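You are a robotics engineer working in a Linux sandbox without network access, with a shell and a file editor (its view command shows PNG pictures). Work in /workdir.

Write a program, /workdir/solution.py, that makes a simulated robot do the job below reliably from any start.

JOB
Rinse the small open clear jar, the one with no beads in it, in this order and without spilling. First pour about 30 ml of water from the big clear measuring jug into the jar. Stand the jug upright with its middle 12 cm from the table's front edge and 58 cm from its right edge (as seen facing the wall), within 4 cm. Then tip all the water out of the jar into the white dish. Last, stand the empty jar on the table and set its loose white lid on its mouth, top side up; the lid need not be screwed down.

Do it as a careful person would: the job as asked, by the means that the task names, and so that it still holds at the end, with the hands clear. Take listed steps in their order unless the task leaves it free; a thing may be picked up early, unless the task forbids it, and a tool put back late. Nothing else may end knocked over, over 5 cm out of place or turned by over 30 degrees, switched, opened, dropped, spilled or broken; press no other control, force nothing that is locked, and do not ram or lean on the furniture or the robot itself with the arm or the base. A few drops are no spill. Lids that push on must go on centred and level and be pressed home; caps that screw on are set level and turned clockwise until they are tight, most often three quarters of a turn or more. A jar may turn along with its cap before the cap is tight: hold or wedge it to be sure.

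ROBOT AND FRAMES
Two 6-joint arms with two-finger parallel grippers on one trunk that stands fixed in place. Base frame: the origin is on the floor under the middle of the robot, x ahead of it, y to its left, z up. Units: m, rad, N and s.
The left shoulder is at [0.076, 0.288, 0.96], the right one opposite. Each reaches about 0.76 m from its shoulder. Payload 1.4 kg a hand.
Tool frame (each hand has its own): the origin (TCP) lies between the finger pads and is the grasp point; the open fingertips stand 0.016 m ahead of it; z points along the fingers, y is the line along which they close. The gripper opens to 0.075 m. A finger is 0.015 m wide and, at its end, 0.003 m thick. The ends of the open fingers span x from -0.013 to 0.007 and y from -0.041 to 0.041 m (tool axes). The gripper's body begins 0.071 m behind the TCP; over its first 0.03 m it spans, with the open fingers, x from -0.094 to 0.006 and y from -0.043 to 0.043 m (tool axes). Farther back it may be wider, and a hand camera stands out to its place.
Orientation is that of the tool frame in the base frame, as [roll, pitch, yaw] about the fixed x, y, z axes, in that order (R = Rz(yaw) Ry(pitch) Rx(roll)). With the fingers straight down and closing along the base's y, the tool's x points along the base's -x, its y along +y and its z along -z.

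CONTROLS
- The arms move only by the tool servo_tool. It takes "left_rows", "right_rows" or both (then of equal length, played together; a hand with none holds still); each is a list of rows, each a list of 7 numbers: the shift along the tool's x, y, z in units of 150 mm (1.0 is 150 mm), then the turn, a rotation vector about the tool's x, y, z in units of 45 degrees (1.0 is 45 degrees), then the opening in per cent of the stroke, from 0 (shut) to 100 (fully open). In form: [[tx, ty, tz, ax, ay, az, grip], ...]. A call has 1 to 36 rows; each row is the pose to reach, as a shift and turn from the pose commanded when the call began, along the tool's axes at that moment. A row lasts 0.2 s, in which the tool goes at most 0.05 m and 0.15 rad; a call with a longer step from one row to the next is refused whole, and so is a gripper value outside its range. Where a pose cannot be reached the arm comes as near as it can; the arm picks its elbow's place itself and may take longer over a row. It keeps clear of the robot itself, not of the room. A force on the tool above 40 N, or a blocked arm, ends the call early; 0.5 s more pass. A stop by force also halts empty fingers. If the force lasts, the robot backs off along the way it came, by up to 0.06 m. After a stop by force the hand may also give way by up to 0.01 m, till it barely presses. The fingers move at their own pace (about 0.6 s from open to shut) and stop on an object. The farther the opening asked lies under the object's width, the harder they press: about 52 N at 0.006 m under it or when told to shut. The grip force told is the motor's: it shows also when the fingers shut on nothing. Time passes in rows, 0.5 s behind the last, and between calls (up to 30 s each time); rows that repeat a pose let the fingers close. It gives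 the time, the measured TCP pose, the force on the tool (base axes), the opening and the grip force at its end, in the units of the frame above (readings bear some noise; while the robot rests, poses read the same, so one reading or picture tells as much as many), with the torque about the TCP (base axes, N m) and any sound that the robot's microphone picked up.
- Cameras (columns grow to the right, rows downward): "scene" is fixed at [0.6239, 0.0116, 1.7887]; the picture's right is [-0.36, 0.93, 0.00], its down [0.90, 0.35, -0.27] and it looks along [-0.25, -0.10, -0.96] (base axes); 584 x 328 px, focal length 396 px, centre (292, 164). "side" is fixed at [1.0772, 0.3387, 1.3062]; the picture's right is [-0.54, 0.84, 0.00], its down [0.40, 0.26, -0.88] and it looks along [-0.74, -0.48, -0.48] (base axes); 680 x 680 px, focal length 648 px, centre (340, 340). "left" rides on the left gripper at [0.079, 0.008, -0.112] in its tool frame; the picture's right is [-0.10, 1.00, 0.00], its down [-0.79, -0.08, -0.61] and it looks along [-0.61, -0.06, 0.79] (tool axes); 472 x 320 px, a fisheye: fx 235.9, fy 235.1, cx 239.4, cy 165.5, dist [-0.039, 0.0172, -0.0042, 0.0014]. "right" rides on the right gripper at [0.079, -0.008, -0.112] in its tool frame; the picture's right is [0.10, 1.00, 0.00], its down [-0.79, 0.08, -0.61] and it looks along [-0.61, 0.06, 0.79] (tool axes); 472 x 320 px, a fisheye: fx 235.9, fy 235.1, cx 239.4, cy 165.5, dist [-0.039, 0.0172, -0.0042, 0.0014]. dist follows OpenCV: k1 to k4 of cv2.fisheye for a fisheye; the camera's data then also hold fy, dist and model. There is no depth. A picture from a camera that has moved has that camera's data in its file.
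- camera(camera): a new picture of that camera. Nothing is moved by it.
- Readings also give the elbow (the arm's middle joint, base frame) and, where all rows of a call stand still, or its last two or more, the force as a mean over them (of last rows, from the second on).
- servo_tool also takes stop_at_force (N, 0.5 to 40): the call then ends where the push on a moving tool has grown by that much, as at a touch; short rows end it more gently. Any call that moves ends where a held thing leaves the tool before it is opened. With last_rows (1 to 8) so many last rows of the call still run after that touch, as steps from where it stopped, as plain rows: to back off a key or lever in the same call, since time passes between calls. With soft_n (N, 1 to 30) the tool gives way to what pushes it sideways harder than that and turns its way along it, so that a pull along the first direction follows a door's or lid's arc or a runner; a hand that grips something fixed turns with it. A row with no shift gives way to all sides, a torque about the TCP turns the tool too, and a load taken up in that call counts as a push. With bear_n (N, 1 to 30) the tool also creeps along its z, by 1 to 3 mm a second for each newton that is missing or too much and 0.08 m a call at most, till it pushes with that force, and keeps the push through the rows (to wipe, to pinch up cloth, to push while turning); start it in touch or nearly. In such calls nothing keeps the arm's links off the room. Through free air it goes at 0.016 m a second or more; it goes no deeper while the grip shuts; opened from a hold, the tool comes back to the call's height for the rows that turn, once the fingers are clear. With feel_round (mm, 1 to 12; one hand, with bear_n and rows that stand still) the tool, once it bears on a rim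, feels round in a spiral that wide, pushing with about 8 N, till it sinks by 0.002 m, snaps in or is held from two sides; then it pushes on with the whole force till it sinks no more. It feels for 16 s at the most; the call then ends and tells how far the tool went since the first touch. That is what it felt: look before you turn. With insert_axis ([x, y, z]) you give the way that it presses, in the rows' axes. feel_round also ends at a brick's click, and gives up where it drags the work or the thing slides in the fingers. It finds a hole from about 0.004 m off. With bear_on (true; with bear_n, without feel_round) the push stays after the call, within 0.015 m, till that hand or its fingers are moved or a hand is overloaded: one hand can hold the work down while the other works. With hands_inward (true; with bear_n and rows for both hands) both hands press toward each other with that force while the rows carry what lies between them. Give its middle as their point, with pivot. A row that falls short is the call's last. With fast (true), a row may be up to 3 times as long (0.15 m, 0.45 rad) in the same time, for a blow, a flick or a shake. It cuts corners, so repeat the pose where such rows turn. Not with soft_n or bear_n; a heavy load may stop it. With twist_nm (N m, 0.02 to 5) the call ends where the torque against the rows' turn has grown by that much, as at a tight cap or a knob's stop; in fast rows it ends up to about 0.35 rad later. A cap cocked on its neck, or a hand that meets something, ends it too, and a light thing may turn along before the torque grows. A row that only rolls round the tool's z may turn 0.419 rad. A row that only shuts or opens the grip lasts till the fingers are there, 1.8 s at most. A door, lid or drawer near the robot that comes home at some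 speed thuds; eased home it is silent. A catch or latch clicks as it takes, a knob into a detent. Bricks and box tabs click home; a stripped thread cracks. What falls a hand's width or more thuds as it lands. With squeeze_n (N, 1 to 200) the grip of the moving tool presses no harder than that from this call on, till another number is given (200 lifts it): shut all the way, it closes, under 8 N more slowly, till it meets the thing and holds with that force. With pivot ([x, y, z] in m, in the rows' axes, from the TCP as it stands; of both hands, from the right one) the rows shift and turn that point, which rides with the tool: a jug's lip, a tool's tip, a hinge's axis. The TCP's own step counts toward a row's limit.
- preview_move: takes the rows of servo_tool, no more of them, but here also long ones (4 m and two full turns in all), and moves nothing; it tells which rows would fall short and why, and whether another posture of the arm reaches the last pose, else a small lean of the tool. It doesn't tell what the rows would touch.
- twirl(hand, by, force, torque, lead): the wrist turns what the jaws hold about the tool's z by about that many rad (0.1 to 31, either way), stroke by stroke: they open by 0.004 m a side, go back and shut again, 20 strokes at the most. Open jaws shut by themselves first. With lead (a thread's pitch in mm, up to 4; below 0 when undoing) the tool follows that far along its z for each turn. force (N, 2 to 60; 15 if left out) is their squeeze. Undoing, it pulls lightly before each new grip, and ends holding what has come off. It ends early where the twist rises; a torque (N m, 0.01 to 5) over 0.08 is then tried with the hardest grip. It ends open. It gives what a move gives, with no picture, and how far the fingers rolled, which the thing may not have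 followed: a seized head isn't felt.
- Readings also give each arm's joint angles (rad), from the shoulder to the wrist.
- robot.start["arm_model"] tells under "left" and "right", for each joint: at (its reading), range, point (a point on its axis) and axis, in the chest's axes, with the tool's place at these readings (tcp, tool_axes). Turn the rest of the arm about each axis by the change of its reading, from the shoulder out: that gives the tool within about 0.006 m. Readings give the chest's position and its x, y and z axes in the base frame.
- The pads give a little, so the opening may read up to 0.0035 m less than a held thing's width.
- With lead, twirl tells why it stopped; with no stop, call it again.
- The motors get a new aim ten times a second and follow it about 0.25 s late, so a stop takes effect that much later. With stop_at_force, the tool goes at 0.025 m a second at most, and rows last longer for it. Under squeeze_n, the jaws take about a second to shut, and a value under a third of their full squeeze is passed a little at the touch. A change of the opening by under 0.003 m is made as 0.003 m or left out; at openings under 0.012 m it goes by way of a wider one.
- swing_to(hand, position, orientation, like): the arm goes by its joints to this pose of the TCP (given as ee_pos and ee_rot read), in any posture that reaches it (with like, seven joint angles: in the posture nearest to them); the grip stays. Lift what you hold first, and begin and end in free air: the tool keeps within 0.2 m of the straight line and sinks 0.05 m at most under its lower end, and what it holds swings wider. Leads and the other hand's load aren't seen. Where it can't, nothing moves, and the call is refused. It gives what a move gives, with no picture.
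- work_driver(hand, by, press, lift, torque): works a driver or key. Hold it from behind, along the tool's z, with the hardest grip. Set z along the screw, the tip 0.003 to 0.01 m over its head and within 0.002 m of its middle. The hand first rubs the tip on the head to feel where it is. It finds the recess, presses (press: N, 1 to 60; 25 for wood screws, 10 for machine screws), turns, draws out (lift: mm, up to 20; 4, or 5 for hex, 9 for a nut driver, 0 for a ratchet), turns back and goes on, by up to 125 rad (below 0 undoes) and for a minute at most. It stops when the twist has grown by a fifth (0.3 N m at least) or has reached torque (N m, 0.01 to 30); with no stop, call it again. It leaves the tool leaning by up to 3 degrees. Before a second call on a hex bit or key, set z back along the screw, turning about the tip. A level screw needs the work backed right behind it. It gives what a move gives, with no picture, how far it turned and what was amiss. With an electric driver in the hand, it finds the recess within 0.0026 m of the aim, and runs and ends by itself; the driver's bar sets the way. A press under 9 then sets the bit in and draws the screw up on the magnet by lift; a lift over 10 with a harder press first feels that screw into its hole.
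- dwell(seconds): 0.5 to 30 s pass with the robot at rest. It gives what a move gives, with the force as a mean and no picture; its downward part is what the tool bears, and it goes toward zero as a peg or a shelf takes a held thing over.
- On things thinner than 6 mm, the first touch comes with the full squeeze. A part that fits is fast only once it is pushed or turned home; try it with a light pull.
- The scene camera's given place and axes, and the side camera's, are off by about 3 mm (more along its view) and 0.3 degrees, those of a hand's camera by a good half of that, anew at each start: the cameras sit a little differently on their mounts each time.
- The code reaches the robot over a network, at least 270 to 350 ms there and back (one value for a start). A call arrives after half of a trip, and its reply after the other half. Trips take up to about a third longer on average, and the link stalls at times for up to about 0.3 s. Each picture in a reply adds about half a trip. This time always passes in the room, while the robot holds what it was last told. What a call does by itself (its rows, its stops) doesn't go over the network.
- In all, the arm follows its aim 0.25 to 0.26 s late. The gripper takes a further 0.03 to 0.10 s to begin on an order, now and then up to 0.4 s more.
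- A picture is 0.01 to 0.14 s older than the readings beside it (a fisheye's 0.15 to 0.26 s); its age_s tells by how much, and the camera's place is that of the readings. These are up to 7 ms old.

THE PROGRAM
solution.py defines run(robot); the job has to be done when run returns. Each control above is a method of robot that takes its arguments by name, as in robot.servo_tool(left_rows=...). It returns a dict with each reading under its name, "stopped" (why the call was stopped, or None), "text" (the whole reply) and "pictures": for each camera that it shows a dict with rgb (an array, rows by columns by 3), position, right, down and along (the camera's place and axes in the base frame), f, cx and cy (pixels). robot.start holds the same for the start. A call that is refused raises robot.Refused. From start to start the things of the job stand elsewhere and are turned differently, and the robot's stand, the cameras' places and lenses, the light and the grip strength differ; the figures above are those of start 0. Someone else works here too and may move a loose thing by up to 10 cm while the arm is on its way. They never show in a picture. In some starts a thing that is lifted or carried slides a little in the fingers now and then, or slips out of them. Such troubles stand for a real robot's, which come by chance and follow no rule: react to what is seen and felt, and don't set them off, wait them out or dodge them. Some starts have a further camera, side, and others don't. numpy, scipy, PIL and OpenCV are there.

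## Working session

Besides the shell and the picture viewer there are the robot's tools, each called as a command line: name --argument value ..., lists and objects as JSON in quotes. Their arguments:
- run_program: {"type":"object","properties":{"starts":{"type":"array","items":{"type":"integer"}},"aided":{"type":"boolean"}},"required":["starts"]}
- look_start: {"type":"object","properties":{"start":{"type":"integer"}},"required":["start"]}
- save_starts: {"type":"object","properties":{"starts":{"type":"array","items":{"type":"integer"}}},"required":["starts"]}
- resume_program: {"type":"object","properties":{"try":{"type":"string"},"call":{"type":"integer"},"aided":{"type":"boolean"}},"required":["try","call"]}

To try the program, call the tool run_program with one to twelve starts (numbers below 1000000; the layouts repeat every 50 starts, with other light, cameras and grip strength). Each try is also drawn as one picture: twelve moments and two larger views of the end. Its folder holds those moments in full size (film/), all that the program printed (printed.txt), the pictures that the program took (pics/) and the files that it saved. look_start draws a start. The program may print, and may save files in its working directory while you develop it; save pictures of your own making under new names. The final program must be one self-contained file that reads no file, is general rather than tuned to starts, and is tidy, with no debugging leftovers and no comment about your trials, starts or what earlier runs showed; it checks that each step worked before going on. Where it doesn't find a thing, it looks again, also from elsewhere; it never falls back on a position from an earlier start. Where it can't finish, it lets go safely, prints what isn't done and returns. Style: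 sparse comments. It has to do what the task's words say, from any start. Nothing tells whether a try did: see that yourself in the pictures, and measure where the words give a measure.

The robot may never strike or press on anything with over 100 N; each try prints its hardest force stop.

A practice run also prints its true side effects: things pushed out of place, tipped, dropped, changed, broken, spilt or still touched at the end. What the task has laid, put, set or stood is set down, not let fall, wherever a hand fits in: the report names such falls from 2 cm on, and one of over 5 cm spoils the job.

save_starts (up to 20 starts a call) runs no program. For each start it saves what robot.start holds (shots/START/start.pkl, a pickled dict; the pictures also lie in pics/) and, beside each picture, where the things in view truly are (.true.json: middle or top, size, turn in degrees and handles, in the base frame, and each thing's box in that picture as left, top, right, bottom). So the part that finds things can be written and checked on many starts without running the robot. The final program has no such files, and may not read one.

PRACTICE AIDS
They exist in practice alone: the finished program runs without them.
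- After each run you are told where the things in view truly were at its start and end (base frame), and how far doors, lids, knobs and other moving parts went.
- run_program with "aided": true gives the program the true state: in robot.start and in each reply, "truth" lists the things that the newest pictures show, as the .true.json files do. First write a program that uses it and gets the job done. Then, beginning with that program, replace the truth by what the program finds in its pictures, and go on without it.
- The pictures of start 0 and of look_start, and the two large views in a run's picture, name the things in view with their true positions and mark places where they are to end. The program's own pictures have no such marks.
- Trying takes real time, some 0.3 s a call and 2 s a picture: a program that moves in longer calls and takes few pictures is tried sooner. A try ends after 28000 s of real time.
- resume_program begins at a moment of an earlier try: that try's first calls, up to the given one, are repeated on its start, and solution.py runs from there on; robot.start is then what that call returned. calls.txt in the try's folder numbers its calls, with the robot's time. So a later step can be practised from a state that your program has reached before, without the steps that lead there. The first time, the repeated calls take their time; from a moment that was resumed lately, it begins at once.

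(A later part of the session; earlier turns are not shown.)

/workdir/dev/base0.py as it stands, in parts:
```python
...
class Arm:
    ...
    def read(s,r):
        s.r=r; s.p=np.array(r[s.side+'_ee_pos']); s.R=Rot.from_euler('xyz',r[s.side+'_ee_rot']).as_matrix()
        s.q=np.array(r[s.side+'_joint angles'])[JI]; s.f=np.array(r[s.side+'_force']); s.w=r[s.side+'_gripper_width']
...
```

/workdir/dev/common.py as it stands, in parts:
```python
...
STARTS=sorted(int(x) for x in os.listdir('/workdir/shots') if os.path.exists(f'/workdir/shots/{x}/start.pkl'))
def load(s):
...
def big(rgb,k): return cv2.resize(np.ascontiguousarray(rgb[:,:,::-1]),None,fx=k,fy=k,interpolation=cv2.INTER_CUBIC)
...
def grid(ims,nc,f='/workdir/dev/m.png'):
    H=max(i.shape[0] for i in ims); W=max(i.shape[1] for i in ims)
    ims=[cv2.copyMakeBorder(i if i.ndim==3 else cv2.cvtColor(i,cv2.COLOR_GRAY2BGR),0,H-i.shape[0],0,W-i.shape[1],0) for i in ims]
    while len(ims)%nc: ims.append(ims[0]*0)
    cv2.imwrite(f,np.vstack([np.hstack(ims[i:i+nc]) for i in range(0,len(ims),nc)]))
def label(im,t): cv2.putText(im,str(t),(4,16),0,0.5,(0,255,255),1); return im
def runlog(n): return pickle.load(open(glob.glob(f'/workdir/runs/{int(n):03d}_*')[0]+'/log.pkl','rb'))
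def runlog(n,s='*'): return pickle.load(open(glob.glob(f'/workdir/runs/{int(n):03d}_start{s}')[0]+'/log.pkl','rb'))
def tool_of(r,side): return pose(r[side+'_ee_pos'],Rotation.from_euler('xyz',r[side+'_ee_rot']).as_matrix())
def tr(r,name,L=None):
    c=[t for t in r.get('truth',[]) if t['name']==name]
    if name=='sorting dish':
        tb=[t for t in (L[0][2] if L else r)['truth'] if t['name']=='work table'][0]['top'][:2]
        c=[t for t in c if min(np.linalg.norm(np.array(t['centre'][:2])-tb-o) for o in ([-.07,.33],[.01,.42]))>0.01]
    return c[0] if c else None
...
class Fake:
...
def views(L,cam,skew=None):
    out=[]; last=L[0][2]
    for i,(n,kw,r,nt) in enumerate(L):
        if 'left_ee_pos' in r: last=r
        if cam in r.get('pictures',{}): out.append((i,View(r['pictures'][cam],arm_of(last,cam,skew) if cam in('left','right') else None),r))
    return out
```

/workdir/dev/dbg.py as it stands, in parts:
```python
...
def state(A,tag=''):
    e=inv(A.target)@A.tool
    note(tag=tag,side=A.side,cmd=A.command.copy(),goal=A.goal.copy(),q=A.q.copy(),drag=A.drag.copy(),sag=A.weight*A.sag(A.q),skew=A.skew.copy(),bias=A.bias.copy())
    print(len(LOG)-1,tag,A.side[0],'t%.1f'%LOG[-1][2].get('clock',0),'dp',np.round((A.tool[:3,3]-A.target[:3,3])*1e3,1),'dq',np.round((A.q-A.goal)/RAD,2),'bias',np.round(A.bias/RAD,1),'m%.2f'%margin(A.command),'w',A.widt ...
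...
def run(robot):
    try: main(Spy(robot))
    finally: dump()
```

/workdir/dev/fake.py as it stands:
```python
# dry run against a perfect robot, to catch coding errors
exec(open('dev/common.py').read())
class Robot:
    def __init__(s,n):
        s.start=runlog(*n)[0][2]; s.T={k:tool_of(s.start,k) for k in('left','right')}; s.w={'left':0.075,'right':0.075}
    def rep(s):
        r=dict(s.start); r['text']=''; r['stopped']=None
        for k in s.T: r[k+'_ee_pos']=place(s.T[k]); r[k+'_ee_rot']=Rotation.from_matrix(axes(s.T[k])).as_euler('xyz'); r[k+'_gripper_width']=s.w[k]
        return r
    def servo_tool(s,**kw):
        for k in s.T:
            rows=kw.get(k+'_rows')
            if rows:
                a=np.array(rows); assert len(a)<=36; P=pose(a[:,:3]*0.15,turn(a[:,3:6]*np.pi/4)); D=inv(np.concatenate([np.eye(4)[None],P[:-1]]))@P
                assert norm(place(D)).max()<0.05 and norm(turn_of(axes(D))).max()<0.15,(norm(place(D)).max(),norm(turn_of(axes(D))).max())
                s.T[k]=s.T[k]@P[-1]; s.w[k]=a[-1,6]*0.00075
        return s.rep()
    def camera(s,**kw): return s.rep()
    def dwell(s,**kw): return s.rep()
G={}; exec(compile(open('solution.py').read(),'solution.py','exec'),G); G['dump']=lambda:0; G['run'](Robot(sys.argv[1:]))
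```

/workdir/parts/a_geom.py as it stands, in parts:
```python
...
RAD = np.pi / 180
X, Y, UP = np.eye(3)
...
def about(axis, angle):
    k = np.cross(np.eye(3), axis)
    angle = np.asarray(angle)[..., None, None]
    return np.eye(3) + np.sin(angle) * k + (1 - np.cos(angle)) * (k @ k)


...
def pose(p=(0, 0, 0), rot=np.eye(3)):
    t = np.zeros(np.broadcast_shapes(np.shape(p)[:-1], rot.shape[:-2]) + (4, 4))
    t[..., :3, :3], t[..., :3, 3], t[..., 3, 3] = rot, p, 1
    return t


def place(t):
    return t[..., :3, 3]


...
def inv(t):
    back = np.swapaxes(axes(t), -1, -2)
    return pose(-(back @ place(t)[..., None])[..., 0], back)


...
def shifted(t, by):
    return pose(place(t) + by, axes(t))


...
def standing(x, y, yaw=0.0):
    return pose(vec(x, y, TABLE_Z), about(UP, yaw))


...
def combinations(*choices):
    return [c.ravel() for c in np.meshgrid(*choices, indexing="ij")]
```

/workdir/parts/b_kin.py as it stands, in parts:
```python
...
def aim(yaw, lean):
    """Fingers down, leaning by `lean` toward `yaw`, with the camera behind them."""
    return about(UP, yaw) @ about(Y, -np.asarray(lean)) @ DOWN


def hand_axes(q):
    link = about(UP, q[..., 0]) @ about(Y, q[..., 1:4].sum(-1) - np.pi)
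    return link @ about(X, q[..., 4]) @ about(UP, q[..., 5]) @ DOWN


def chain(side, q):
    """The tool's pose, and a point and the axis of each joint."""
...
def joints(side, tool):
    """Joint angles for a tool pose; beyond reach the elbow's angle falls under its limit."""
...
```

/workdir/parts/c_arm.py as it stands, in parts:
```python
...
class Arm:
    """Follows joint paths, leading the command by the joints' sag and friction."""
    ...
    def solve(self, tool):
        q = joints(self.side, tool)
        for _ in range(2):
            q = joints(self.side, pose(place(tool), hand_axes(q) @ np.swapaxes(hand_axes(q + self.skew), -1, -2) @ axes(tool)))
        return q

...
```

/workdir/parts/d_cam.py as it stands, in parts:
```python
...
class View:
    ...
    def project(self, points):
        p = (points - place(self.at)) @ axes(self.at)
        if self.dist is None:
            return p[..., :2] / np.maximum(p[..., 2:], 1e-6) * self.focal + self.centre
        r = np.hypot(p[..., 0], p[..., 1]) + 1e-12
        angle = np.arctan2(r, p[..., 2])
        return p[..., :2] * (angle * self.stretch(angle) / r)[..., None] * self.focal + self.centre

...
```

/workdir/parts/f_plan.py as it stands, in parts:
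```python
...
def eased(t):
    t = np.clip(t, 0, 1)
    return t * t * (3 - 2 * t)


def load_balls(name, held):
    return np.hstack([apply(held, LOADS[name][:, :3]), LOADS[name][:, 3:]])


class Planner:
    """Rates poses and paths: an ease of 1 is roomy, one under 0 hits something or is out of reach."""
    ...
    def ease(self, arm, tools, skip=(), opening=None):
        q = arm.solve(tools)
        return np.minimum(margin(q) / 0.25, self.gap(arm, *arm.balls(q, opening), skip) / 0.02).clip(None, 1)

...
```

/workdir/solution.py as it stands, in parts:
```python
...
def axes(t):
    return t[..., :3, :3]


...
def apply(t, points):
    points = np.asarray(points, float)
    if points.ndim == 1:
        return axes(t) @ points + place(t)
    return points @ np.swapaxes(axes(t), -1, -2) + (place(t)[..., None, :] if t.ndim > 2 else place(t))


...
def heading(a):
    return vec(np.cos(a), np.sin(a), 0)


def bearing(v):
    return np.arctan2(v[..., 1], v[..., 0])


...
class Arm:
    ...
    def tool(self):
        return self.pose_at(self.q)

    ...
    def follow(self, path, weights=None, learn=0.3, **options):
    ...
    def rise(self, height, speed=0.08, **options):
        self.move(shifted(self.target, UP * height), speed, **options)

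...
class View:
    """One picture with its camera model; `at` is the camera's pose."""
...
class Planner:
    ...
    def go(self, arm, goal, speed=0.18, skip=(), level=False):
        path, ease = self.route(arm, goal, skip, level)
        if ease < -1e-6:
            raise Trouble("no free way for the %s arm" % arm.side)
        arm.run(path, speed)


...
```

View /workdir/dev/m.png

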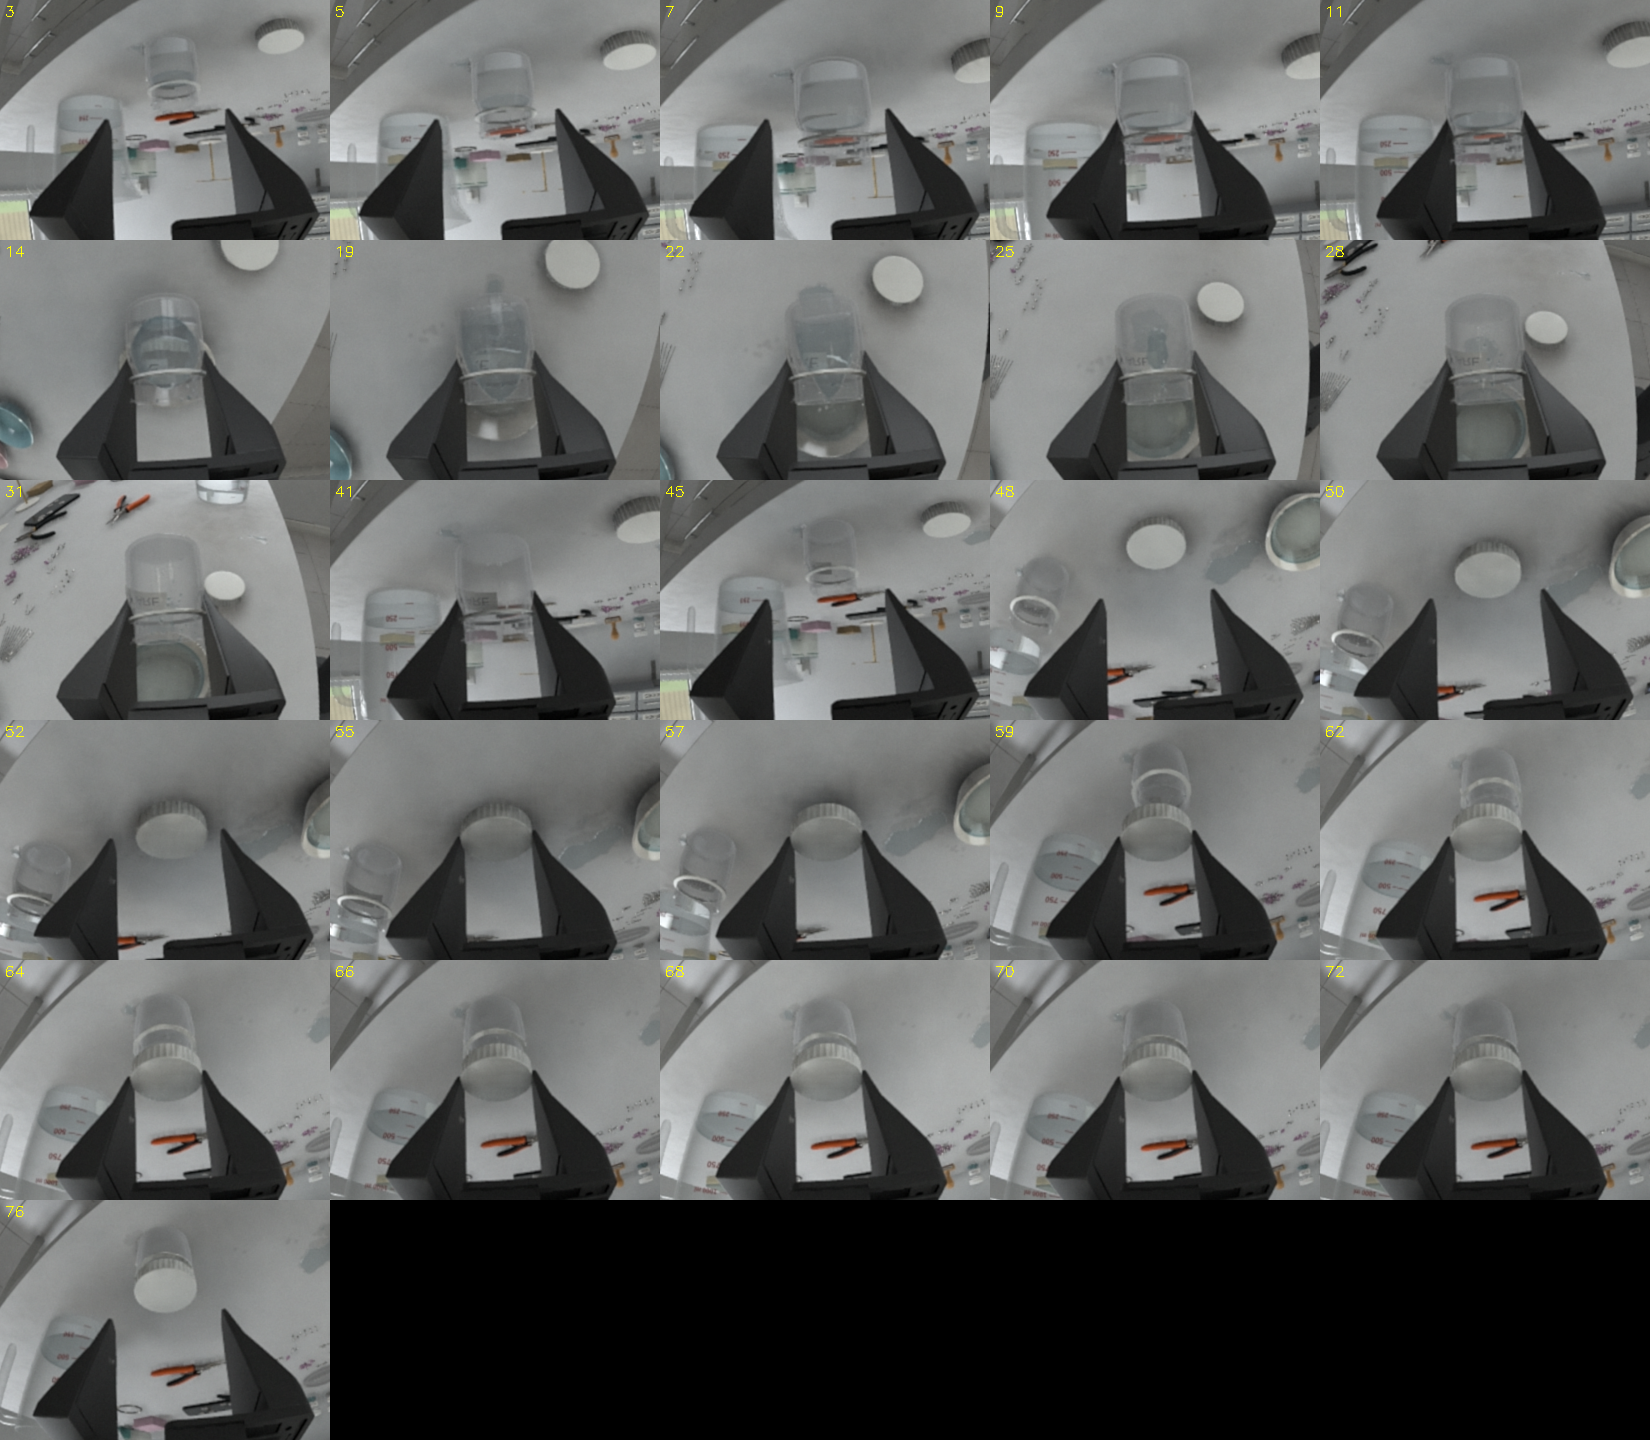

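```bash
cd /workdir; grep -n -v "jug tilt" runs/012_start44/printed.txt | cut -c1-150 | sed -n 8,40p; sed -n 55,70p runs/012_start44/calls.txt | cut -c1-160; tail -3 runs/013_start44/calls.txt | cut -c1-200; sed -n 95,106p runs/013_start44/calls.txt | cut -c1-120
```

```text
11:view ease 0.8824461361641139 [0.4049 0.1058 0.8354]
12:28 57 r t69.5 dp [-0.4  0.   3. ] dq [ 0.07 -0.38 -0.16  0.28 -0.03  0.11] bias [ 0.   0.2 -0.  -0.2 -0.  -0. ] m0.56 w 0.0198
14:e [ 2.2823 -3.3542 -0.8515]
15:30 align r t71.3 dp [0.3 0.4 3.5] dq [-0.02 -0.38 -0.25  0.2   0.05 -0.02] bias [ 0.   0.2 -0.  -0.2 -0.  -0. ] m0.57 w 0.0198
17:e [-0.8462 -1.4873 -1.4785]
18:32 align r t73.0 dp [1.3 0.3 3.3] dq [-0.13 -0.07 -0.63  0.44  0.06  0.04] bias [ 0.   0.2 -0.  -0.2 -0.  -0. ] m0.58 w 0.0198
20:37 1.5 r t75.7 dp [-1.1 -1.8  3.9] dq [-0.1  -1.02  0.55 -0.03  0.07  0.03] bias [ 0.   0.2 -0.  -0.2 -0.  -0. ] m0.52 w 0.0198
22:40 3.0 r t77.5 dp [-0.5 -1.4  3.6] dq [-0.1  -0.64  0.1   0.26  0.    0.06] bias [ 0.   0.2 -0.  -0.2 -0.  -0. ] m0.47 w 0.0198
24:43 3.4 r t79.4 dp [-0.1 -0.7  4.5] dq [-0.06 -0.47 -0.35  0.55  0.04  0.08] bias [ 0.   0.2 -0.  -0.2 -0.  -0. ] m0.45 w 0.0198
26:46 3.8 r t81.3 dp [ 0.6 -0.8  4. ] dq [-0.12 -0.53 -0.13  0.21 -0.04  0.09] bias [ 0.   0.2 -0.  -0.2 -0.  -0. ] m0.44 w 0.0198
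28:49 4.2 r t83.1 dp [-0.1 -1.   3.2] dq [-0.15 -0.25 -0.36  0.57  0.12  0.02] bias [ 0.   0.2 -0.  -0.2 -0.  -0. ] m0.42 w 0.0198
30:52 4.6 r t85.0 dp [-0.1 -0.5  3.8] dq [-0.09 -0.53 -0.1   0.25  0.12  0.06] bias [ 0.   0.2 -0.  -0.2 -0.  -0. ] m0.41 w 0.0198
32:55 5.0 r t86.9 dp [ 0.1 -0.3  3.1] dq [-0.08 -0.39 -0.12  0.19  0.09  0.06] bias [ 0.   0.2 -0.  -0.2 -0.  -0. ] m0.39 w 0.0198
34:58 5.4 r t88.8 dp [-0.6 -0.4  3.4] dq [-0.   -0.46 -0.09  0.29  0.05  0.05] bias [ 0.   0.2 -0.  -0.2 -0.  -0. ] m0.38 w 0.0198
36:61 5.8 r t90.7 dp [-0.2 -0.7  3.1] dq [-0.12 -0.43 -0.06  0.24  0.2   0.11] bias [ 0.   0.2 -0.  -0.2 -0.  -0. ] m0.36 w 0.0198
38:64 6.2 r t92.5 dp [ 0.1 -0.1  3.1] dq [-0.04 -0.47 -0.02  0.05  0.06  0.04] bias [ 0.   0.2 -0.  -0.2 -0.  -0. ] m0.34 w 0.0198
40:67 6.6 r t94.5 dp [-0.4  0.4  4. ] dq [ 0.03 -0.51 -0.15  0.18  0.15  0.03] bias [ 0.   0.2 -0.  -0.2 -0.  -0. ] m0.33 w 0.0198
42:70 7.0 r t96.4 dp [ 0.2 -0.   3.8] dq [-0.06 -0.24 -0.53  0.51  0.11  0.07] bias [ 0.   0.2 -0.  -0.2 -0.  -0. ] m0.31 w 0.0198
44:[-2.79 -2.43 -0.85  0.96  0.96  0.96  0.96  0.96  0.85  0.9   0.96  0.96  0.96  0.96  0.96  0.3  -1.19 -3.48]
46:83 down r t118.9 dp [2.3 0.6 3.6] dq [ 0.03 -0.39 -0.34  0.17  0.02 -0.03] bias [ 0.   0.3  0.5 -0.3 -0.2  0. ] m0.31 w 0.0198
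48:84 unload r t121.3 dp [-3.3 -1.2 -4.1] dq [-0.1   0.56  0.76 -0.94 -0.07 -0.07] bias [ 0.   0.3  0.5 -0.3 -0.2  0. ] m0.28 w 0.0198
55 86.9 s servo_tool
56 87.2 s camera
57 87.6 s camera
58 88.8 s servo_tool
59 89.1 s camera
60 89.5 s camera
61 90.7 s servo_tool
62 90.9 s camera
63 91.4 s camera
64 92.5 s servo_tool
65 92.8 s camera
66 93.2 s camera
67 94.5 s servo_tool
68 94.8 s camera
69 95.2 s camera
70 96.4 s servo_tool
166 260.7 s servo_tool
167 261.0 s camera
168 261.4 s camera
95 141.6 s servo_tool
96 141.8 s camera
97 145.2 s servo_tool
98 145.5 s camera
99 147.4 s servo_tool
100 147.7 s camera
101 155.8 s servo_tool
102 163.9 s servo_tool
103 164.2 s camera
104 164.6 s camera
105 165.1 s camera
106 169.7 s servo_tool
```

```bash
cd /workdir; cat > dev/t.py <<'E'
exec(open('dev/common.py').read())
import time
class Table:
    def __init__(s): s.things={}
    def bare(s,p): return s.front+0.29-p[...,0]
JAR_LIP=np.array([0.0195,0,0.058])
def dump_poses(dish,held,az,spin,drift,extra,tilt):
    rot=about(UP,az+drift*(tilt-90*RAD))@about(Y,tilt)
    height=np.maximum(0.036+0.03/np.tan(np.minimum(tilt,90*RAD)),0.036+extra*eased((tilt-70*RAD)/(50*RAD)))
    return pose(place(dish)+height[...,None]*UP-rot@JAR_LIP,rot@about(UP,spin))@inv(held)
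for s in STARTS:
    d,Tr=load(s); rb=Fake(d); L,R=Arm(rb,'left'),Arm(rb,'right'); T=Table(); P=Planner((L,R),T)
    R.q=R.solve(pose([0.2,-0.5,1.0],aim(-0.9,0.2))); L.width=0.043
    tb=Tr['work table']['top']; T.front=tb[0]-0.4
    dish=standing(*Tr['sorting dish']['centre'][:2]); T.things=dict(dish=dish,lid=standing(*Tr['jar lid']['centre'][:2]),jug=standing(T.front+0.12,tb[1]-0.17,0.8))
    out=[]
    for lean in (40,50):
        held=inv(pose(UP*0.03,aim(0,lean*RAD))); L.load=load_balls('jar',held)
        az,spin,drift,extra=(c[:,None] for c in combinations(np.arange(-180,180,10)*RAD,np.arange(-45,46,15)*RAD,(-0.2,0,0.2),(0.01,0.025)))
        tilts=np.array([40,65,90,105,118])*RAD
        tools=dump_poses(dish,held,az,spin,drift,extra,tilts+0*az)
        e=P.ease(L,tools,('dish',)).min(1); sc=e-5*extra[:,0]-0.2*np.abs(spin[:,0]); k=np.argmax(sc)
        out.append('az %4d spin %3d drift %4.1f extra %.3f e %.2f'%(az[k,0]/RAD,spin[k,0]/RAD,drift[k,0],extra[k,0],e[k]))
    print(s,np.round(place(dish)[:2],2),' | '.join(out))
E
time python3 dev/t.py
```

```text
0 [0.48 0.19] az   90 spin   0 drift  0.0 extra 0.025 e 0.81 | az   80 spin   0 drift  0.2 extra 0.010 e 1.00
1 [0.48 0.36] az  110 spin   0 drift  0.0 extra 0.025 e 0.90 | az -100 spin   0 drift -0.2 extra 0.010 e 1.00
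2 [0.48 0.22] az   90 spin   0 drift  0.2 extra 0.010 e 0.73 | az   80 spin   0 drift  0.2 extra 0.010 e 1.00
3 [0.49 0.24] az   90 spin   0 drift  0.2 extra 0.025 e 0.82 | az   90 spin   0 drift  0.0 extra 0.010 e 1.00
4 [0.51 0.33] az  110 spin   0 drift  0.0 extra 0.010 e 0.73 | az -100 spin   0 drift -0.2 extra 0.010 e 1.00
6 [0.54 0.31] az  100 spin   0 drift  0.2 extra 0.010 e 0.73 | az  100 spin   0 drift  0.2 extra 0.010 e 1.00
7 [0.53 0.22] az   90 spin   0 drift  0.2 extra 0.010 e 0.73 | az -110 spin   0 drift -0.2 extra 0.010 e 1.00
8 [0.52 0.29] az -100 spin   0 drift -0.2 extra 0.010 e 0.73 | az -100 spin   0 drift -0.2 extra 0.010 e 1.00
9 [0.54 0.26] az  100 spin   0 drift  0.0 extra 0.010 e 0.73 | az -110 spin   0 drift -0.2 extra 0.010 e 1.00
10 [0.5  0.35] az  110 spin   0 drift  0.0 extra 0.025 e 0.81 | az -100 spin   0 drift -0.2 extra 0.010 e 1.00
11 [0.62 0.21] az   90 spin -29 drift -0.2 extra 0.025 e 0.55 | az -110 spin  29 drift  0.2 extra 0.025 e 1.00
12 [0.55 0.19] az   90 spin   0 drift  0.2 extra 0.010 e 0.70 | az   90 spin   0 drift  0.2 extra 0.010 e 1.00
13 [0.59 0.18] az   90 spin -14 drift  0.0 extra 0.025 e 0.72 | az -110 spin  14 drift -0.2 extra 0.010 e 1.00
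14 [0.48 0.24] az   90 spin   0 drift  0.2 extra 0.025 e 0.86 | az   90 spin   0 drift  0.0 extra 0.010 e 1.00
15 [0.57 0.17] az   90 spin -14 drift  0.0 extra 0.025 e 0.74 | az -110 spin  14 drift -0.2 extra 0.010 e 1.00
16 [0.61 0.22] az   80 spin -29 drift  0.2 extra 0.025 e 0.57 | az -110 spin  29 drift  0.2 extra 0.025 e 1.00
17 [0.46 0.33] az -100 spin   0 drift  0.0 extra 0.025 e 0.86 | az -100 spin   0 drift -0.2 extra 0.010 e 1.00
18 [0.62 0.24] az -100 spin  29 drift  0.0 extra 0.025 e 0.56 | az -100 spin  29 drift  0.0 extra 0.025 e 1.00
19 [0.5 0.3] az -100 spin   0 drift -0.2 extra 0.010 e 0.73 | az -100 spin   0 drift -0.2 extra 0.010 e 1.00
20 [0.51 0.21] az   90 spin   0 drift  0.2 extra 0.010 e 0.73 | az   90 spin   0 drift  0.0 extra 0.010 e 1.00
21 [0.55 0.14] az   90 spin   0 drift  0.0 extra 0.010 e 0.70 | az   70 spin -14 drift  0.2 extra 0.010 e 1.00
22 [0.6  0.24] az  100 spin -14 drift -0.2 extra 0.025 e 0.67 | az   90 spin -14 drift  0.2 extra 0.010 e 1.00
23 [0.48 0.28] az  100 spin   0 drift  0.0 extra 0.025 e 0.91 | az   90 spin   0 drift  0.2 extra 0.010 e 1.00
24 [0.62 0.18] az -110 spin  29 drift  0.2 extra 0.025 e 0.51 | az -110 spin  29 drift  0.2 extra 0.025 e 1.00
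25 [0.53 0.12] az   80 spin   0 drift  0.2 extra 0.010 e 0.71 | az   70 spin -14 drift  0.2 extra 0.010 e 1.00
26 [0.57 0.29] az -110 spin   0 drift  0.0 extra 0.010 e 0.70 | az -100 spin  14 drift -0.2 extra 0.010 e 1.00
27 [0.53 0.38] az  -90 spin   0 drift -0.2 extra 0.010 e 0.73 | az  -90 spin   0 drift -0.2 extra 0.010 e 1.00
28 [0.53 0.21] az -110 spin   0 drift -0.2 extra 0.010 e 0.73 | az -110 spin   0 drift -0.2 extra 0.010 e 1.00
29 [0.56 0.23] az -110 spin   0 drift -0.2 extra 0.010 e 0.70 | az -110 spin   0 drift -0.2 extra 0.010 e 1.00
30 [0.52 0.28] az  100 spin   0 drift  0.0 extra 0.025 e 0.83 | az -110 spin   0 drift -0.2 extra 0.010 e 1.00
31 [0.52 0.2 ] az   90 spin   0 drift  0.0 extra 0.010 e 0.71 | az   90 spin   0 drift  0.2 extra 0.010 e 1.00
32 [0.48 0.18] az   90 spin   0 drift  0.0 extra 0.010 e 0.73 | az   90 spin   0 drift  0.2 extra 0.010 e 1.00
33 [0.55 0.29] az  100 spin   0 drift  0.2 extra 0.010 e 0.71 | az  100 spin   0 drift  0.0 extra 0.010 e 1.00
34 [0.46 0.2 ] az   90 spin   0 drift  0.0 extra 0.025 e 0.90 | az   80 spin   0 drift  0.2 extra 0.010 e 1.00
35 [0.5  0.25] az  100 spin   0 drift  0.0 extra 0.010 e 0.73 | az   90 spin   0 drift  0.2 extra 0.010 e 1.00
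36 [0.5  0.34] az  110 spin   0 drift  0.0 extra 0.010 e 0.73 | az -100 spin   0 drift -0.2 extra 0.010 e 1.00
37 [0.61 0.34] az  -90 spin  29 drift  0.0 extra 0.025 e 0.57 | az  100 spin -14 drift  0.2 extra 0.010 e 0.93
38 [0.52 0.25] az -110 spin   0 drift  0.0 extra 0.010 e 0.73 | az -110 spin   0 drift -0.2 extra 0.010 e 1.00
39 [0.56 0.28] az -100 spin   0 drift -0.2 extra 0.010 e 0.73 | az -100 spin   0 drift -0.2 extra 0.010 e 1.00
40 [0.58 0.27] az  100 spin -14 drift  0.0 extra 0.025 e 0.70 | az -100 spin  14 drift -0.2 extra 0.010 e 1.00
41 [0.49 0.27] az  100 spin   0 drift  0.0 extra 0.025 e 0.84 | az   90 spin   0 drift  0.2 extra 0.010 e 1.00
42 [0.63 0.34] az  -90 spin  29 drift  0.0 extra 0.025 e 0.58 | az  -90 spin  29 drift  0.0 extra 0.025 e 1.00
43 [0.65 0.1 ] az   80 spin -45 drift -0.2 extra 0.010 e -1.06 | az   70 spin -45 drift  0.0 extra 0.010 e 0.41
44 [0.49 0.26] az  100 spin   0 drift  0.0 extra 0.025 e 0.81 | az   90 spin   0 drift  0.2 extra 0.010 e 1.00
45 [0.47 0.19] az   90 spin   0 drift  0.0 extra 0.025 e 0.83 | az   80 spin   0 drift  0.2 extra 0.010 e 1.00
46 [0.45 0.25] az   90 spin   0 drift  0.2 extra 0.025 e 0.94 | az   90 spin   0 drift  0.0 extra 0.010 e 1.00
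47 [0.49 0.23] az   90 spin   0 drift  0.2 extra 0.025 e 0.82 | az -110 spin   0 drift -0.2 extra 0.010 e 1.00
48 [0.49 0.19] az   90 spin   0 drift  0.0 extra 0.025 e 0.82 | az   80 spin   0 drift  0.2 extra 0.010 e 1.00
49 [0.56 0.19] az   90 spin   0 drift  0.2 extra 0.010 e 0.70 | az -110 spin  14 drift  0.0 extra 0.010 e 1.00
real	0m12.904s
user	0m11.605s
sys	0m1.471s
```

```bash
cd /workdir; cat > dev/p8.py <<'E'
class Table:
    def __init__(s): s.things={}
    def bare(s,p): return s.front+0.29-p[...,0]
def show(A,name):
    t=[t for t in A.robot.last['truth'] if t['name']==name]
    if t: print('    ',name,t[0]['centre'],t[0]['tilt'],'in tool',np.round(1e3*apply(inv(A.tool),t[0]['centre']),1))
JAR_LIP=np.array([0.0195,0,0.058])
def dump_poses(dish,held,az,spin,drift,extra,tilt):
    way=az+drift*(tilt-90*RAD); rot=about(UP,way)@about(Y,tilt)
    height=np.maximum(0.034+0.04/np.tan(np.minimum(tilt,90*RAD)),0.034+extra*eased((tilt-70*RAD)/(50*RAD)))
    return pose(place(dish)+height[...,None]*UP+AHEAD*heading(way)-rot@JAR_LIP,rot@about(UP,spin))@inv(held)
AHEAD=0.003; STEP=8
def main(robot):
    L,R=Arm(robot,'left'),Arm(robot,'right'); T=Table(); P=Planner((L,R),T)
    L.skew[3:]=np.array([-3.4146,-0.5438,-2.5605])*RAD; R.skew[3:]=np.array([-1.3398,0.8733,-2.942])*RAD
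    T.front=0.35
    def see(cam,arm=None):
        r=robot.camera(camera=cam); return View(r['pictures'][cam],arm)
    dish=standing(0.491,0.265); T.things=dict(dish=dish)
    L.opening=0
    held=inv(L.tool)@pose(np.array([0.41,0.054,0.801])-UP*0.029,about(UP,bearing(L.tool[:3,2]))); held[1,3]=0
    held=pose([0.0064+0.0205,0,0.002+0.0205],axes(held)) if 0 else held
    print(held); L.load=load_balls('jar',held)
    D=lambda t: dump_poses(dish,held,100*RAD,0,0.2,0.02,np.asarray(t)*RAD)
    print(P.ease(L,D([30.,50,70,90,110,115]),('dish',)))
    P.go(L,D(33.),0.1,level=True); state(L,'pre'); show(L,'spare bead jar'); see('left',L); see('side')
    L.follow(L.solve(D(np.r_[35,39,45,np.arange(45+STEP,108,STEP),111,114,115])),learn=0,**({'fast':True} if STEP>8 else {})); state(L,'tipped'); see('side'); show(L,'spare bead jar'); see('left',L)
    robot.dwell(seconds=2); see('side'); see('left',L)
    L.run(L.solve(D(np.linspace(115,45,20))),0.15); L.rise(0.08); see('side'); see('left',L)
E
cat parts/*.py dev/dbg.py dev/p8.py > solution.py; python3 dev/fake.py 13 2>&1 | tail -12
```

```text
  File "/workdir/dev/fake.py", line 20, in <module>
    G={}; exec(compile(open('solution.py').read(),'solution.py','exec'),G); G['dump']=lambda:0; G['run'](Robot(sys.argv[1:]))
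                                                                                                ~~~~~~~~^^^^^^^^^^^^^^^^^^^^^
  File "solution.py", line 527, in run
    try: main(Spy(robot))
         ~~~~^^^^^^^^^^^^
  File "solution.py", line 554, in main
    P.go(L,D(33.),0.1,level=True); state(L,'pre'); show(L,'spare bead jar'); see('left',L); see('side')
    ~~~~^^^^^^^^^^^^^^^^^^^^^^^^^
  File "solution.py", line 481, in go
    raise Trouble("no free way for the %s arm" % arm.side)
Trouble: no free way for the left arm
```

```bash
cd /workdir; sed -i 's/s.start=runlog(\*n)\[0\]\[2\];/s.start=runlog(*n[:2])[int(n[2]) if len(n)>2 else 0][2];/' dev/fake.py; sed -i 's/STEP=8$/STEP=7.6/' dev/p8.py; cat parts/*.py dev/dbg.py dev/p8.py > solution.py; python3 dev/fake.py 13 44 10 2>&1 | tail -12
```

```text
    G={}; exec(compile(open('solution.py').read(),'solution.py','exec'),G); G['dump']=lambda:0; G['run'](Robot(sys.argv[1:]))
                                                                                                ~~~~~~~~^^^^^^^^^^^^^^^^^^^^^
  File "solution.py", line 527, in run
    try: main(Spy(robot))
         ~~~~^^^^^^^^^^^^
  File "solution.py", line 554, in main
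    P.go(L,D(33.),0.1,level=True); state(L,'pre'); show(L,'spare bead jar'); see('left',L); see('side')
                                                                             ~~~^^^^^^^^^^
  File "solution.py", line 546, in see
    r=robot.camera(camera=cam); return View(r['pictures'][cam],arm)
                                            ~~~~~~~~~~~~~^^^^^
KeyError: 'left'
```

```bash
cd /workdir; python3 - <<'E'
s=open('dev/fake.py').read()
s=s.replace("r=dict(s.start);","r=dict(s.start); r['pictures']=PICS;").replace("class Robot:","PICS=load(44)[0]['pictures']\nclass Robot:")
open('dev/fake.py','w').write(s)
E
python3 dev/fake.py 13 44 10 2>&1 | tail -12
```

```text
[[-0.7125  0.0039 -0.7016  0.0267]
 [ 0.0028  1.      0.0027  0.    ]
 [ 0.7016 -0.     -0.7125  0.0225]
 [ 0.      0.      0.      1.    ]]
[1. 1. 1. 1. 1. 1.]
2 pre l t147.4 dp [-0.3  0.3 -1.7] dq [ 0.14  0.35 -0.2   0.18 -0.29  0.17] bias [-0.1 -0.3  0.1 -0.1  0.  -0.1] m0.35 w 0.0
     spare bead jar [0.41, 0.054, 0.801] 1 in tool [194.5  75.7   4.8]
5 tipped l t147.4 dp [-1.9  0.1 -2.3] dq [ 0.1   0.25  0.42 -0.39 -0.2  -0.38] bias [-0.1 -0.3  0.1 -0.1  0.  -0.1] m0.31 w 0.0
     spare bead jar [0.41, 0.054, 0.801] 1 in tool [ 25.  131.1 174. ]
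```

resume_program --try "013_start44" --call 99 --aided true

```text
start 44: the program ran to its end; ended at 181 s after 14 calls; force stops 0; side effects: jar spare tipped; jar spare is still touched; picture: runs/014_start44/film.png
truly, at the start (base frame, m): water jug middle [0.537, -0.217, 0.832], turned -173.0 degrees; spare bead jar middle [0.417, 0.054, 0.789], turned 11.0 degrees; work table top [0.75, 0.05, 0.76], turned -90.0 degrees; sorting dish middle [0.491, 0.265, 0.772], turned 85.0 degrees; jar lid middle [0.45, 0.15, 0.766], turned -90.0 degrees; brass bangle middle [0.72, -0.37, 0.762], turned -90.0 degrees; sponge middle [0.68, -0.48, 0.776]; round-nose pliers handle middle [0.632, -0.055, 0.766], turned to -0.0 degrees (shut 0.0, open 15.0); steel bangle middle [0.75, -0.285, 0.762], turned -90.0 degrees; round-nose pliers middle [0.657, -0.051, 0.766], turned -90.0 degrees
truly, at the end (base frame, m): water jug middle [0.454, -0.134, 0.832], turned -140.0 degrees; spare bead jar middle [0.489, 0.226, 0.903], turned 134.0 degrees; work table top [0.75, 0.05, 0.76], turned -90.0 degrees; sorting dish middle [0.491, 0.265, 0.772], turned 85.0 degrees; jar lid middle [0.45, 0.15, 0.766], turned -90.0 degrees; ear hook middle [0.692, 0.205, 0.761], turned -35.0 degrees; sorting dish middle [0.68, 0.38, 0.772], turned -90.0 degrees; ear hook middle [0.705, 0.126, 0.761], turned -29.0 degrees; ear hook middle [0.733, 0.187, 0.761], turned -151.0 degrees; ear hook middle [0.737, 0.191, 0.761], turned -1.0 degrees; bead link middle [0.722, 0.113, 0.763], turned 66.0 degrees; ear hook middle [0.721, 0.1, 0.761], turned -5.0 degrees; ear hook middle [0.72, 0.095, 0.761], turned -92.0 degrees; ear hook middle [0.721, 0.07, 0.761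], turned 9.0 degrees; ear hook middle [0.72, 0.069, 0.761], turned -166.0 degrees; bead link middle [0.778, 0.159, 0.763], turned 145.0 degrees
truly, parts that move: round-nose pliers handle turns from 0 (shut) to 15 (open) degrees: -0 at the start, -0 to -0 on the way, -0 at the end
[[-0.7125  0.003  -0.7017  0.0267]
 [ 0.0021  1.      0.0021  0.    ]
 [ 0.7017 -0.     -0.7125  0.0224]
 [ 0.      0.      0.      1.    ]]
[1. 1. 1. 1. 1. 1.]
2 pre l t161.1 dp [ 2.5 -1.5  4.8] dq [-0.06 -0.27 -0.68  0.36 -0.26  0.11] bias [-0.1  0.3  0.3 -0.1  0.2  0. ] m0.35 w 0.0425
     spare bead jar [0.49, 0.226, 0.841] 33 in tool [15.7  2.7  5.7]
5 tipped l t166.5 dp [ 0.4 -2.4  0.4] dq [-0.33 -0.25  0.84 -1.94 -0.57  1.05] bias [-0.1  0.3  0.3 -0.1  0.2  0. ] m0.32 w 0.0418
     spare bead jar [0.487, 0.239, 0.851] 115 in tool [15.4 10.3  5.6]
```

```bash
cd /workdir; cat > dev/dumpview.py <<'E'
exec(open('dev/common.py').read())
ims=[]
for n in sys.argv[1:]:
    L=runlog(n); V=views(L,'side')
    for i,v,r in V[-4:]:
        u=v.project(np.array([0.49,0.245,0.79])).astype(int)
        x0,y0=max(u[0]-100,0),max(u[1]-80,0)
        ims.append(label(big(v.rgb[y0:y0+150,x0:x0+190],2),(n,i)))
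    for i,v,r in views(L,'left')[-4:]: ims.append(label(big(v.rgb[20:260,70:400],1.15),i))
grid(ims,4)
E
python3 dev/dumpview.py 14
```

```text
(no output)
```

View /workdir/dev/m.png

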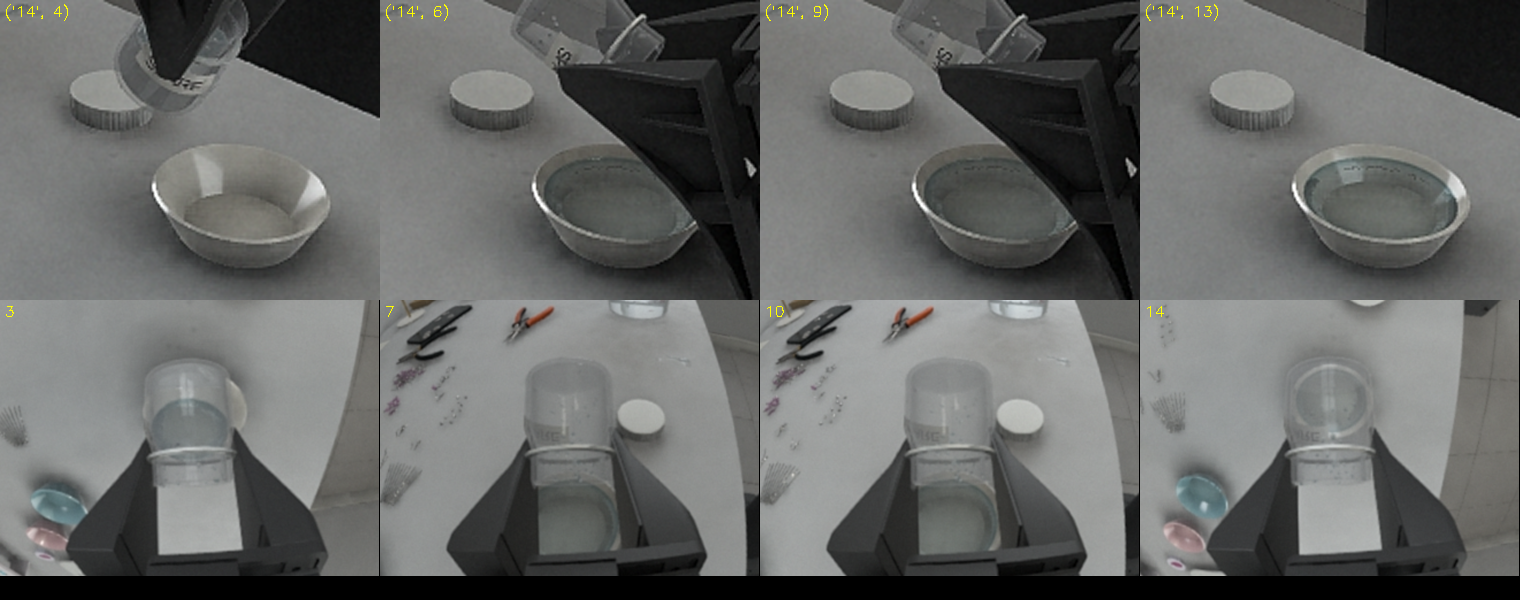

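```bash
cd /workdir; cat > dev/t.py <<'E'
exec(open('dev/common.py').read())
from scipy.optimize import least_squares
sk=np.r_[0,0,0,np.array([-3.4146,-0.5438,-2.5605])*RAD]
data=[]
for n,rng,name,g in((13,range(8,43),'spare bead jar',0),(14,range(1,14),'spare bead jar',0),(13,range(54,72),'jar lid',1)):
    L=runlog(n)
    for i in rng:
        nm,kw,r,nt=L[i]
        if nm=='servo_tool':
            t=tr(r,name)
            if t and L[i+1][0]=='camera' and tr(L[i+1][2],name): t=tr(L[i+1][2],name)
            if t: data.append((g,joints('left',tool_of(r,'left')),np.array(t['centre']),n,i))
g=np.array([d[0] for d in data]); q=np.array([d[1] for d in data]); c=np.array([d[2] for d in data])
def res(p,model):
    h=p[:6].reshape(2,3)[g]; dq=np.r_[p[6:9],0,0,0]
    if model=='pres': T=pose(place(chain('left',q+dq)[0]),hand_axes(q+sk+dq))
    if model=='pres0': T=pose(place(chain('left',q)[0]),hand_axes(q+sk))
    if model=='full':
        s=sk.copy(); s[3]-=dq[1]+dq[2]; T=chain('left',q+dq+s)[0]
    if model=='free':
        s=sk.copy(); s[3]-=dq[1]+dq[2]; T=chain('left',q+dq+s)[0]; T=shifted(T,p[9:12])
    return np.r_[((axes(T)@h[...,None])[...,0]+place(T)-c).ravel()*1e3,p[6:]*20]
for m in('pres0','pres','full','free'):
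    r=least_squares(res,np.zeros(12),args=(m,)); e=r.fun[:-6].reshape(-1,3)
    print(m,'rms',e.std().round(2),'held',np.round(r.x[:6]*1e3,1),'dq',np.round(r.x[6:9]/RAD,2),np.round(r.x[9:]*1e3,1))
    if m in('pres0','full'):
        for d,x in zip(data,e): print('   ',d[3],d[4],np.round(d[1]/RAD).astype(int),np.round(x,1))
E
python3 dev/t.py
```

```text
pres0 rms 2.85 held [11.9  2.9  4.1  1.9 -4.4 14.3] dq [0. 0. 0.] [0. 0. 0.]
    13 8 [-36  28 125 -15   5   6] [ 1.8  8.5 -6. ]
    13 10 [-36  25 125 -11   4   6] [ 0.9  6.2 -5.5]
    13 12 [-20  28 105  26  12  62] [ 0.3  5.  -2.4]
    13 13 [ -3  44  80  60   1 111] [0.4 1.3 1.1]
    13 17 [  4  43  90  47 -18 104] [1.5 0.6 0.2]
    13 20 [  9  45  94  41 -33  99] [2.4 1.7 0.2]
    13 23 [ 13  48  95  37 -48  95] [ 3.5  2.4 -0.1]
    13 26 [ 16  54  93  39 -64  89] [ 6.   3.7 -0.3]
    13 29 [ 17  59  91  41 -73  84] [ 6.8  4.  -0.4]
    13 32 [ 18  66  81  59 -83  67] [ 8.2  3.7 -0.6]
    13 38 [ -3  44  81  59   1 112] [ 0.2 -0.5  1.6]
    13 39 [-20  28 106  25  12  62] [-1.   3.3 -2. ]
    13 40 [-36  25 124 -11   4   7] [ 1.   5.9 -5. ]
    13 42 [-35  28 126 -17   4   7] [ 2.2  7.1 -6.7]
    14 1 [-22  27 106  24  16  53] [ 1.3  6.1 -2.4]
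    14 2 [-7 44 73 67 12 98] [-0.2  3.4  2.3]
    14 5 [ 17  56  93  38 -70  87] [ 6.5  4.4 -2.7]
    14 11 [-2 44 77 61  0 96] [0.1 1.4 2.3]
    14 12 [-2 41 66 77  0 96] [0.4 2.  2. ]
    13 54 [-21  38 101  25  -2  -4] [-0.8 -1.4 -0.9]
    13 56 [-21  36 100  28  -2  -4] [-0.8 -0.5 -0.1]
    13 58 [-35  34  87  43   3  10] [-0.  -0.4  0.3]
    13 61 [-35  35  89  40   3   9] [0.8 1.6 0.2]
    13 63 [-34  35  90  39   3   9] [0.9 1.7 0.3]
    13 65 [-35  35  90  38   3   9] [0.1 0.  0.8]
    13 67 [-35  36  91  37   3   9] [-0.  -0.6 -0.2]
    13 69 [-35  36  91  37   3   9] [ 0.2 -0.4 -0.6]
    13 71 [-35  36  91  36   3   9] [-0.4 -0.2  0.2]
pres rms 1.99 held [ 8.4  3.2  3.9  1.7  1.2 15.7] dq [-0.76 -0.28  0.17] [0. 0. 0.]
full rms 1.61 held [ 8.5  1.3  5.8  4.1 -0.9 14.4] dq [-0.49 -2.29  4.09] [0. 0. 0.]
    13 8 [-36  28 125 -15   5   6] [-0.7  4.7  3. ]
    13 10 [-36  25 125 -11   4   6] [-1.4  2.3  2.3]
    13 12 [-20  28 105  26  12  62] [ 1.6  2.4 -0.3]
    13 13 [ -3  44  80  60   1 111] [ 2.2 -1.1  0. ]
    13 17 [  4  43  90  47 -18 104] [ 1.  -2.  -0.3]
    13 20 [  9  45  94  41 -33  99] [ 0.1 -1.6 -0. ]
    13 23 [ 13  48  95  37 -48  95] [-0.8 -1.9 -0.2]
    13 26 [ 16  54  93  39 -64  89] [ 0.  -1.9 -0.2]
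    13 29 [ 17  59  91  41 -73  84] [-0.2 -2.4  0. ]
    13 32 [ 18  66  81  59 -83  67] [ 1.2 -3.2 -0.9]
    13 38 [ -3  44  81  59   1 112] [ 1.9 -3.   0.7]
    13 39 [-20  28 106  25  12  62] [0.3 0.8 0.2]
    13 40 [-36  25 124 -11   4   7] [-1.3  2.   2.8]
    13 42 [-35  28 126 -17   4   7] [-0.5  3.4  2.7]
    14 1 [-22  27 106  24  16  53] [ 2.7  3.3 -0.1]
    14 2 [-7 44 73 67 12 98] [3.7 1.1 0.7]
    14 5 [ 17  56  93  38 -70  87] [-0.3 -1.7 -2.3]
    14 11 [-2 44 77 61  0 96] [ 3.  -0.7  0.6]
    14 12 [-2 41 66 77  0 96] [ 4.9 -0.2 -0.6]
    13 54 [-21  38 101  25  -2  -4] [-0.7 -0.9  0.2]
    13 56 [-21  36 100  28  -2  -4] [-0.5  0.   0.4]
    13 58 [-35  34  87  43   3  10] [ 0.2 -0.8 -0.3]
    13 61 [-35  35  89  40   3   9] [ 0.8  1.4 -0.2]
    13 63 [-34  35  90  39   3   9] [ 0.9  1.6 -0. ]
    13 65 [-35  35  90  38   3   9] [ 0.  -0.1  0.6]
    13 67 [-35  36  91  37   3   9] [-0.1 -0.6 -0.3]
    13 69 [-35  36  91  37   3   9] [ 0.  -0.4 -0.6]
    13 71 [-35  36  91  36   3   9] [-0.6 -0.3  0.3]
free rms 0.7 held [10.5  0.6  7.4  4.1  0.3 16. ] dq [ 0.37 -1.86  1.91] [-8.6 -3.9 -4.3]
```

```bash
cd /workdir; cat >> dev/t.py <<'E'
print('----')
def fit(free):
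    idx=[0,1,2,3,4,5]+free
    def f(x):
        p=np.zeros(12); p[idx]=x; return res(p,'free')
    r=least_squares(f,np.zeros(len(idx))); p=np.zeros(12); p[idx]=r.x
    print(free,'rms',r.fun[:-6].std().round(2),'held',np.round(p[:6]*1e3,1),'dq',np.round(p[6:9]/RAD,2),np.round(p[9:]*1e3,1)); return p
for fr in([9,10,11],[6,9,10,11],[7,9,10,11],[8,9,10,11],[6,7,8,9,10,11]): p=fit(fr)
d,_=load(44); q0=joints('left',tool_of(d,'left')); print(q0/RAD)
print('wrist-only error at start',(place(chain('left',q0+sk)[0])-place(chain('left',q0)[0]))*1e3)
dq=np.r_[p[6:9],0,0,0]; s=sk.copy(); s[3]-=dq[1]+dq[2]
print('full error at start',(place(chain('left',q0+s+dq)[0])+p[9:]-place(chain('left',q0)[0]))*1e3)
E
python3 dev/t.py | sed -n '/----/,$p'
```

```text
----
[9, 10, 11] rms 0.95 held [12.5  1.9  9.2  5.1  1.3 17.6] dq [0. 0. 0.] [-13.4   1.2   2.2]
[6, 9, 10, 11] rms 0.91 held [12.   2.2  9.3  4.3  1.6 17.9] dq [-0.51  0.    0.  ] [-12.1   4.7   2.3]
[7, 9, 10, 11] rms 0.9 held [12.2  1.8  9.   4.7  1.4 17.6] dq [ 0.   -0.46  0.  ] [-13.    0.9  -0.9]
[8, 9, 10, 11] rms 0.95 held [12.4  1.8  9.1  5.1  1.3 17.4] dq [0.   0.   0.17] [-13.    1.1   2.7]
[6, 7, 8, 9, 10, 11] rms 0.7 held [10.5  0.6  7.4  4.1  0.3 16. ] dq [ 0.37 -1.86  1.91] [-8.6 -3.9 -4.3]
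[-25.0348   6.0666  86.2167  87.6394   0.5151  24.8297]
wrist-only error at start [12.4178 -5.5532 -1.8125]
full error at start [-3.1054 -4.3283 -5.5798]
```

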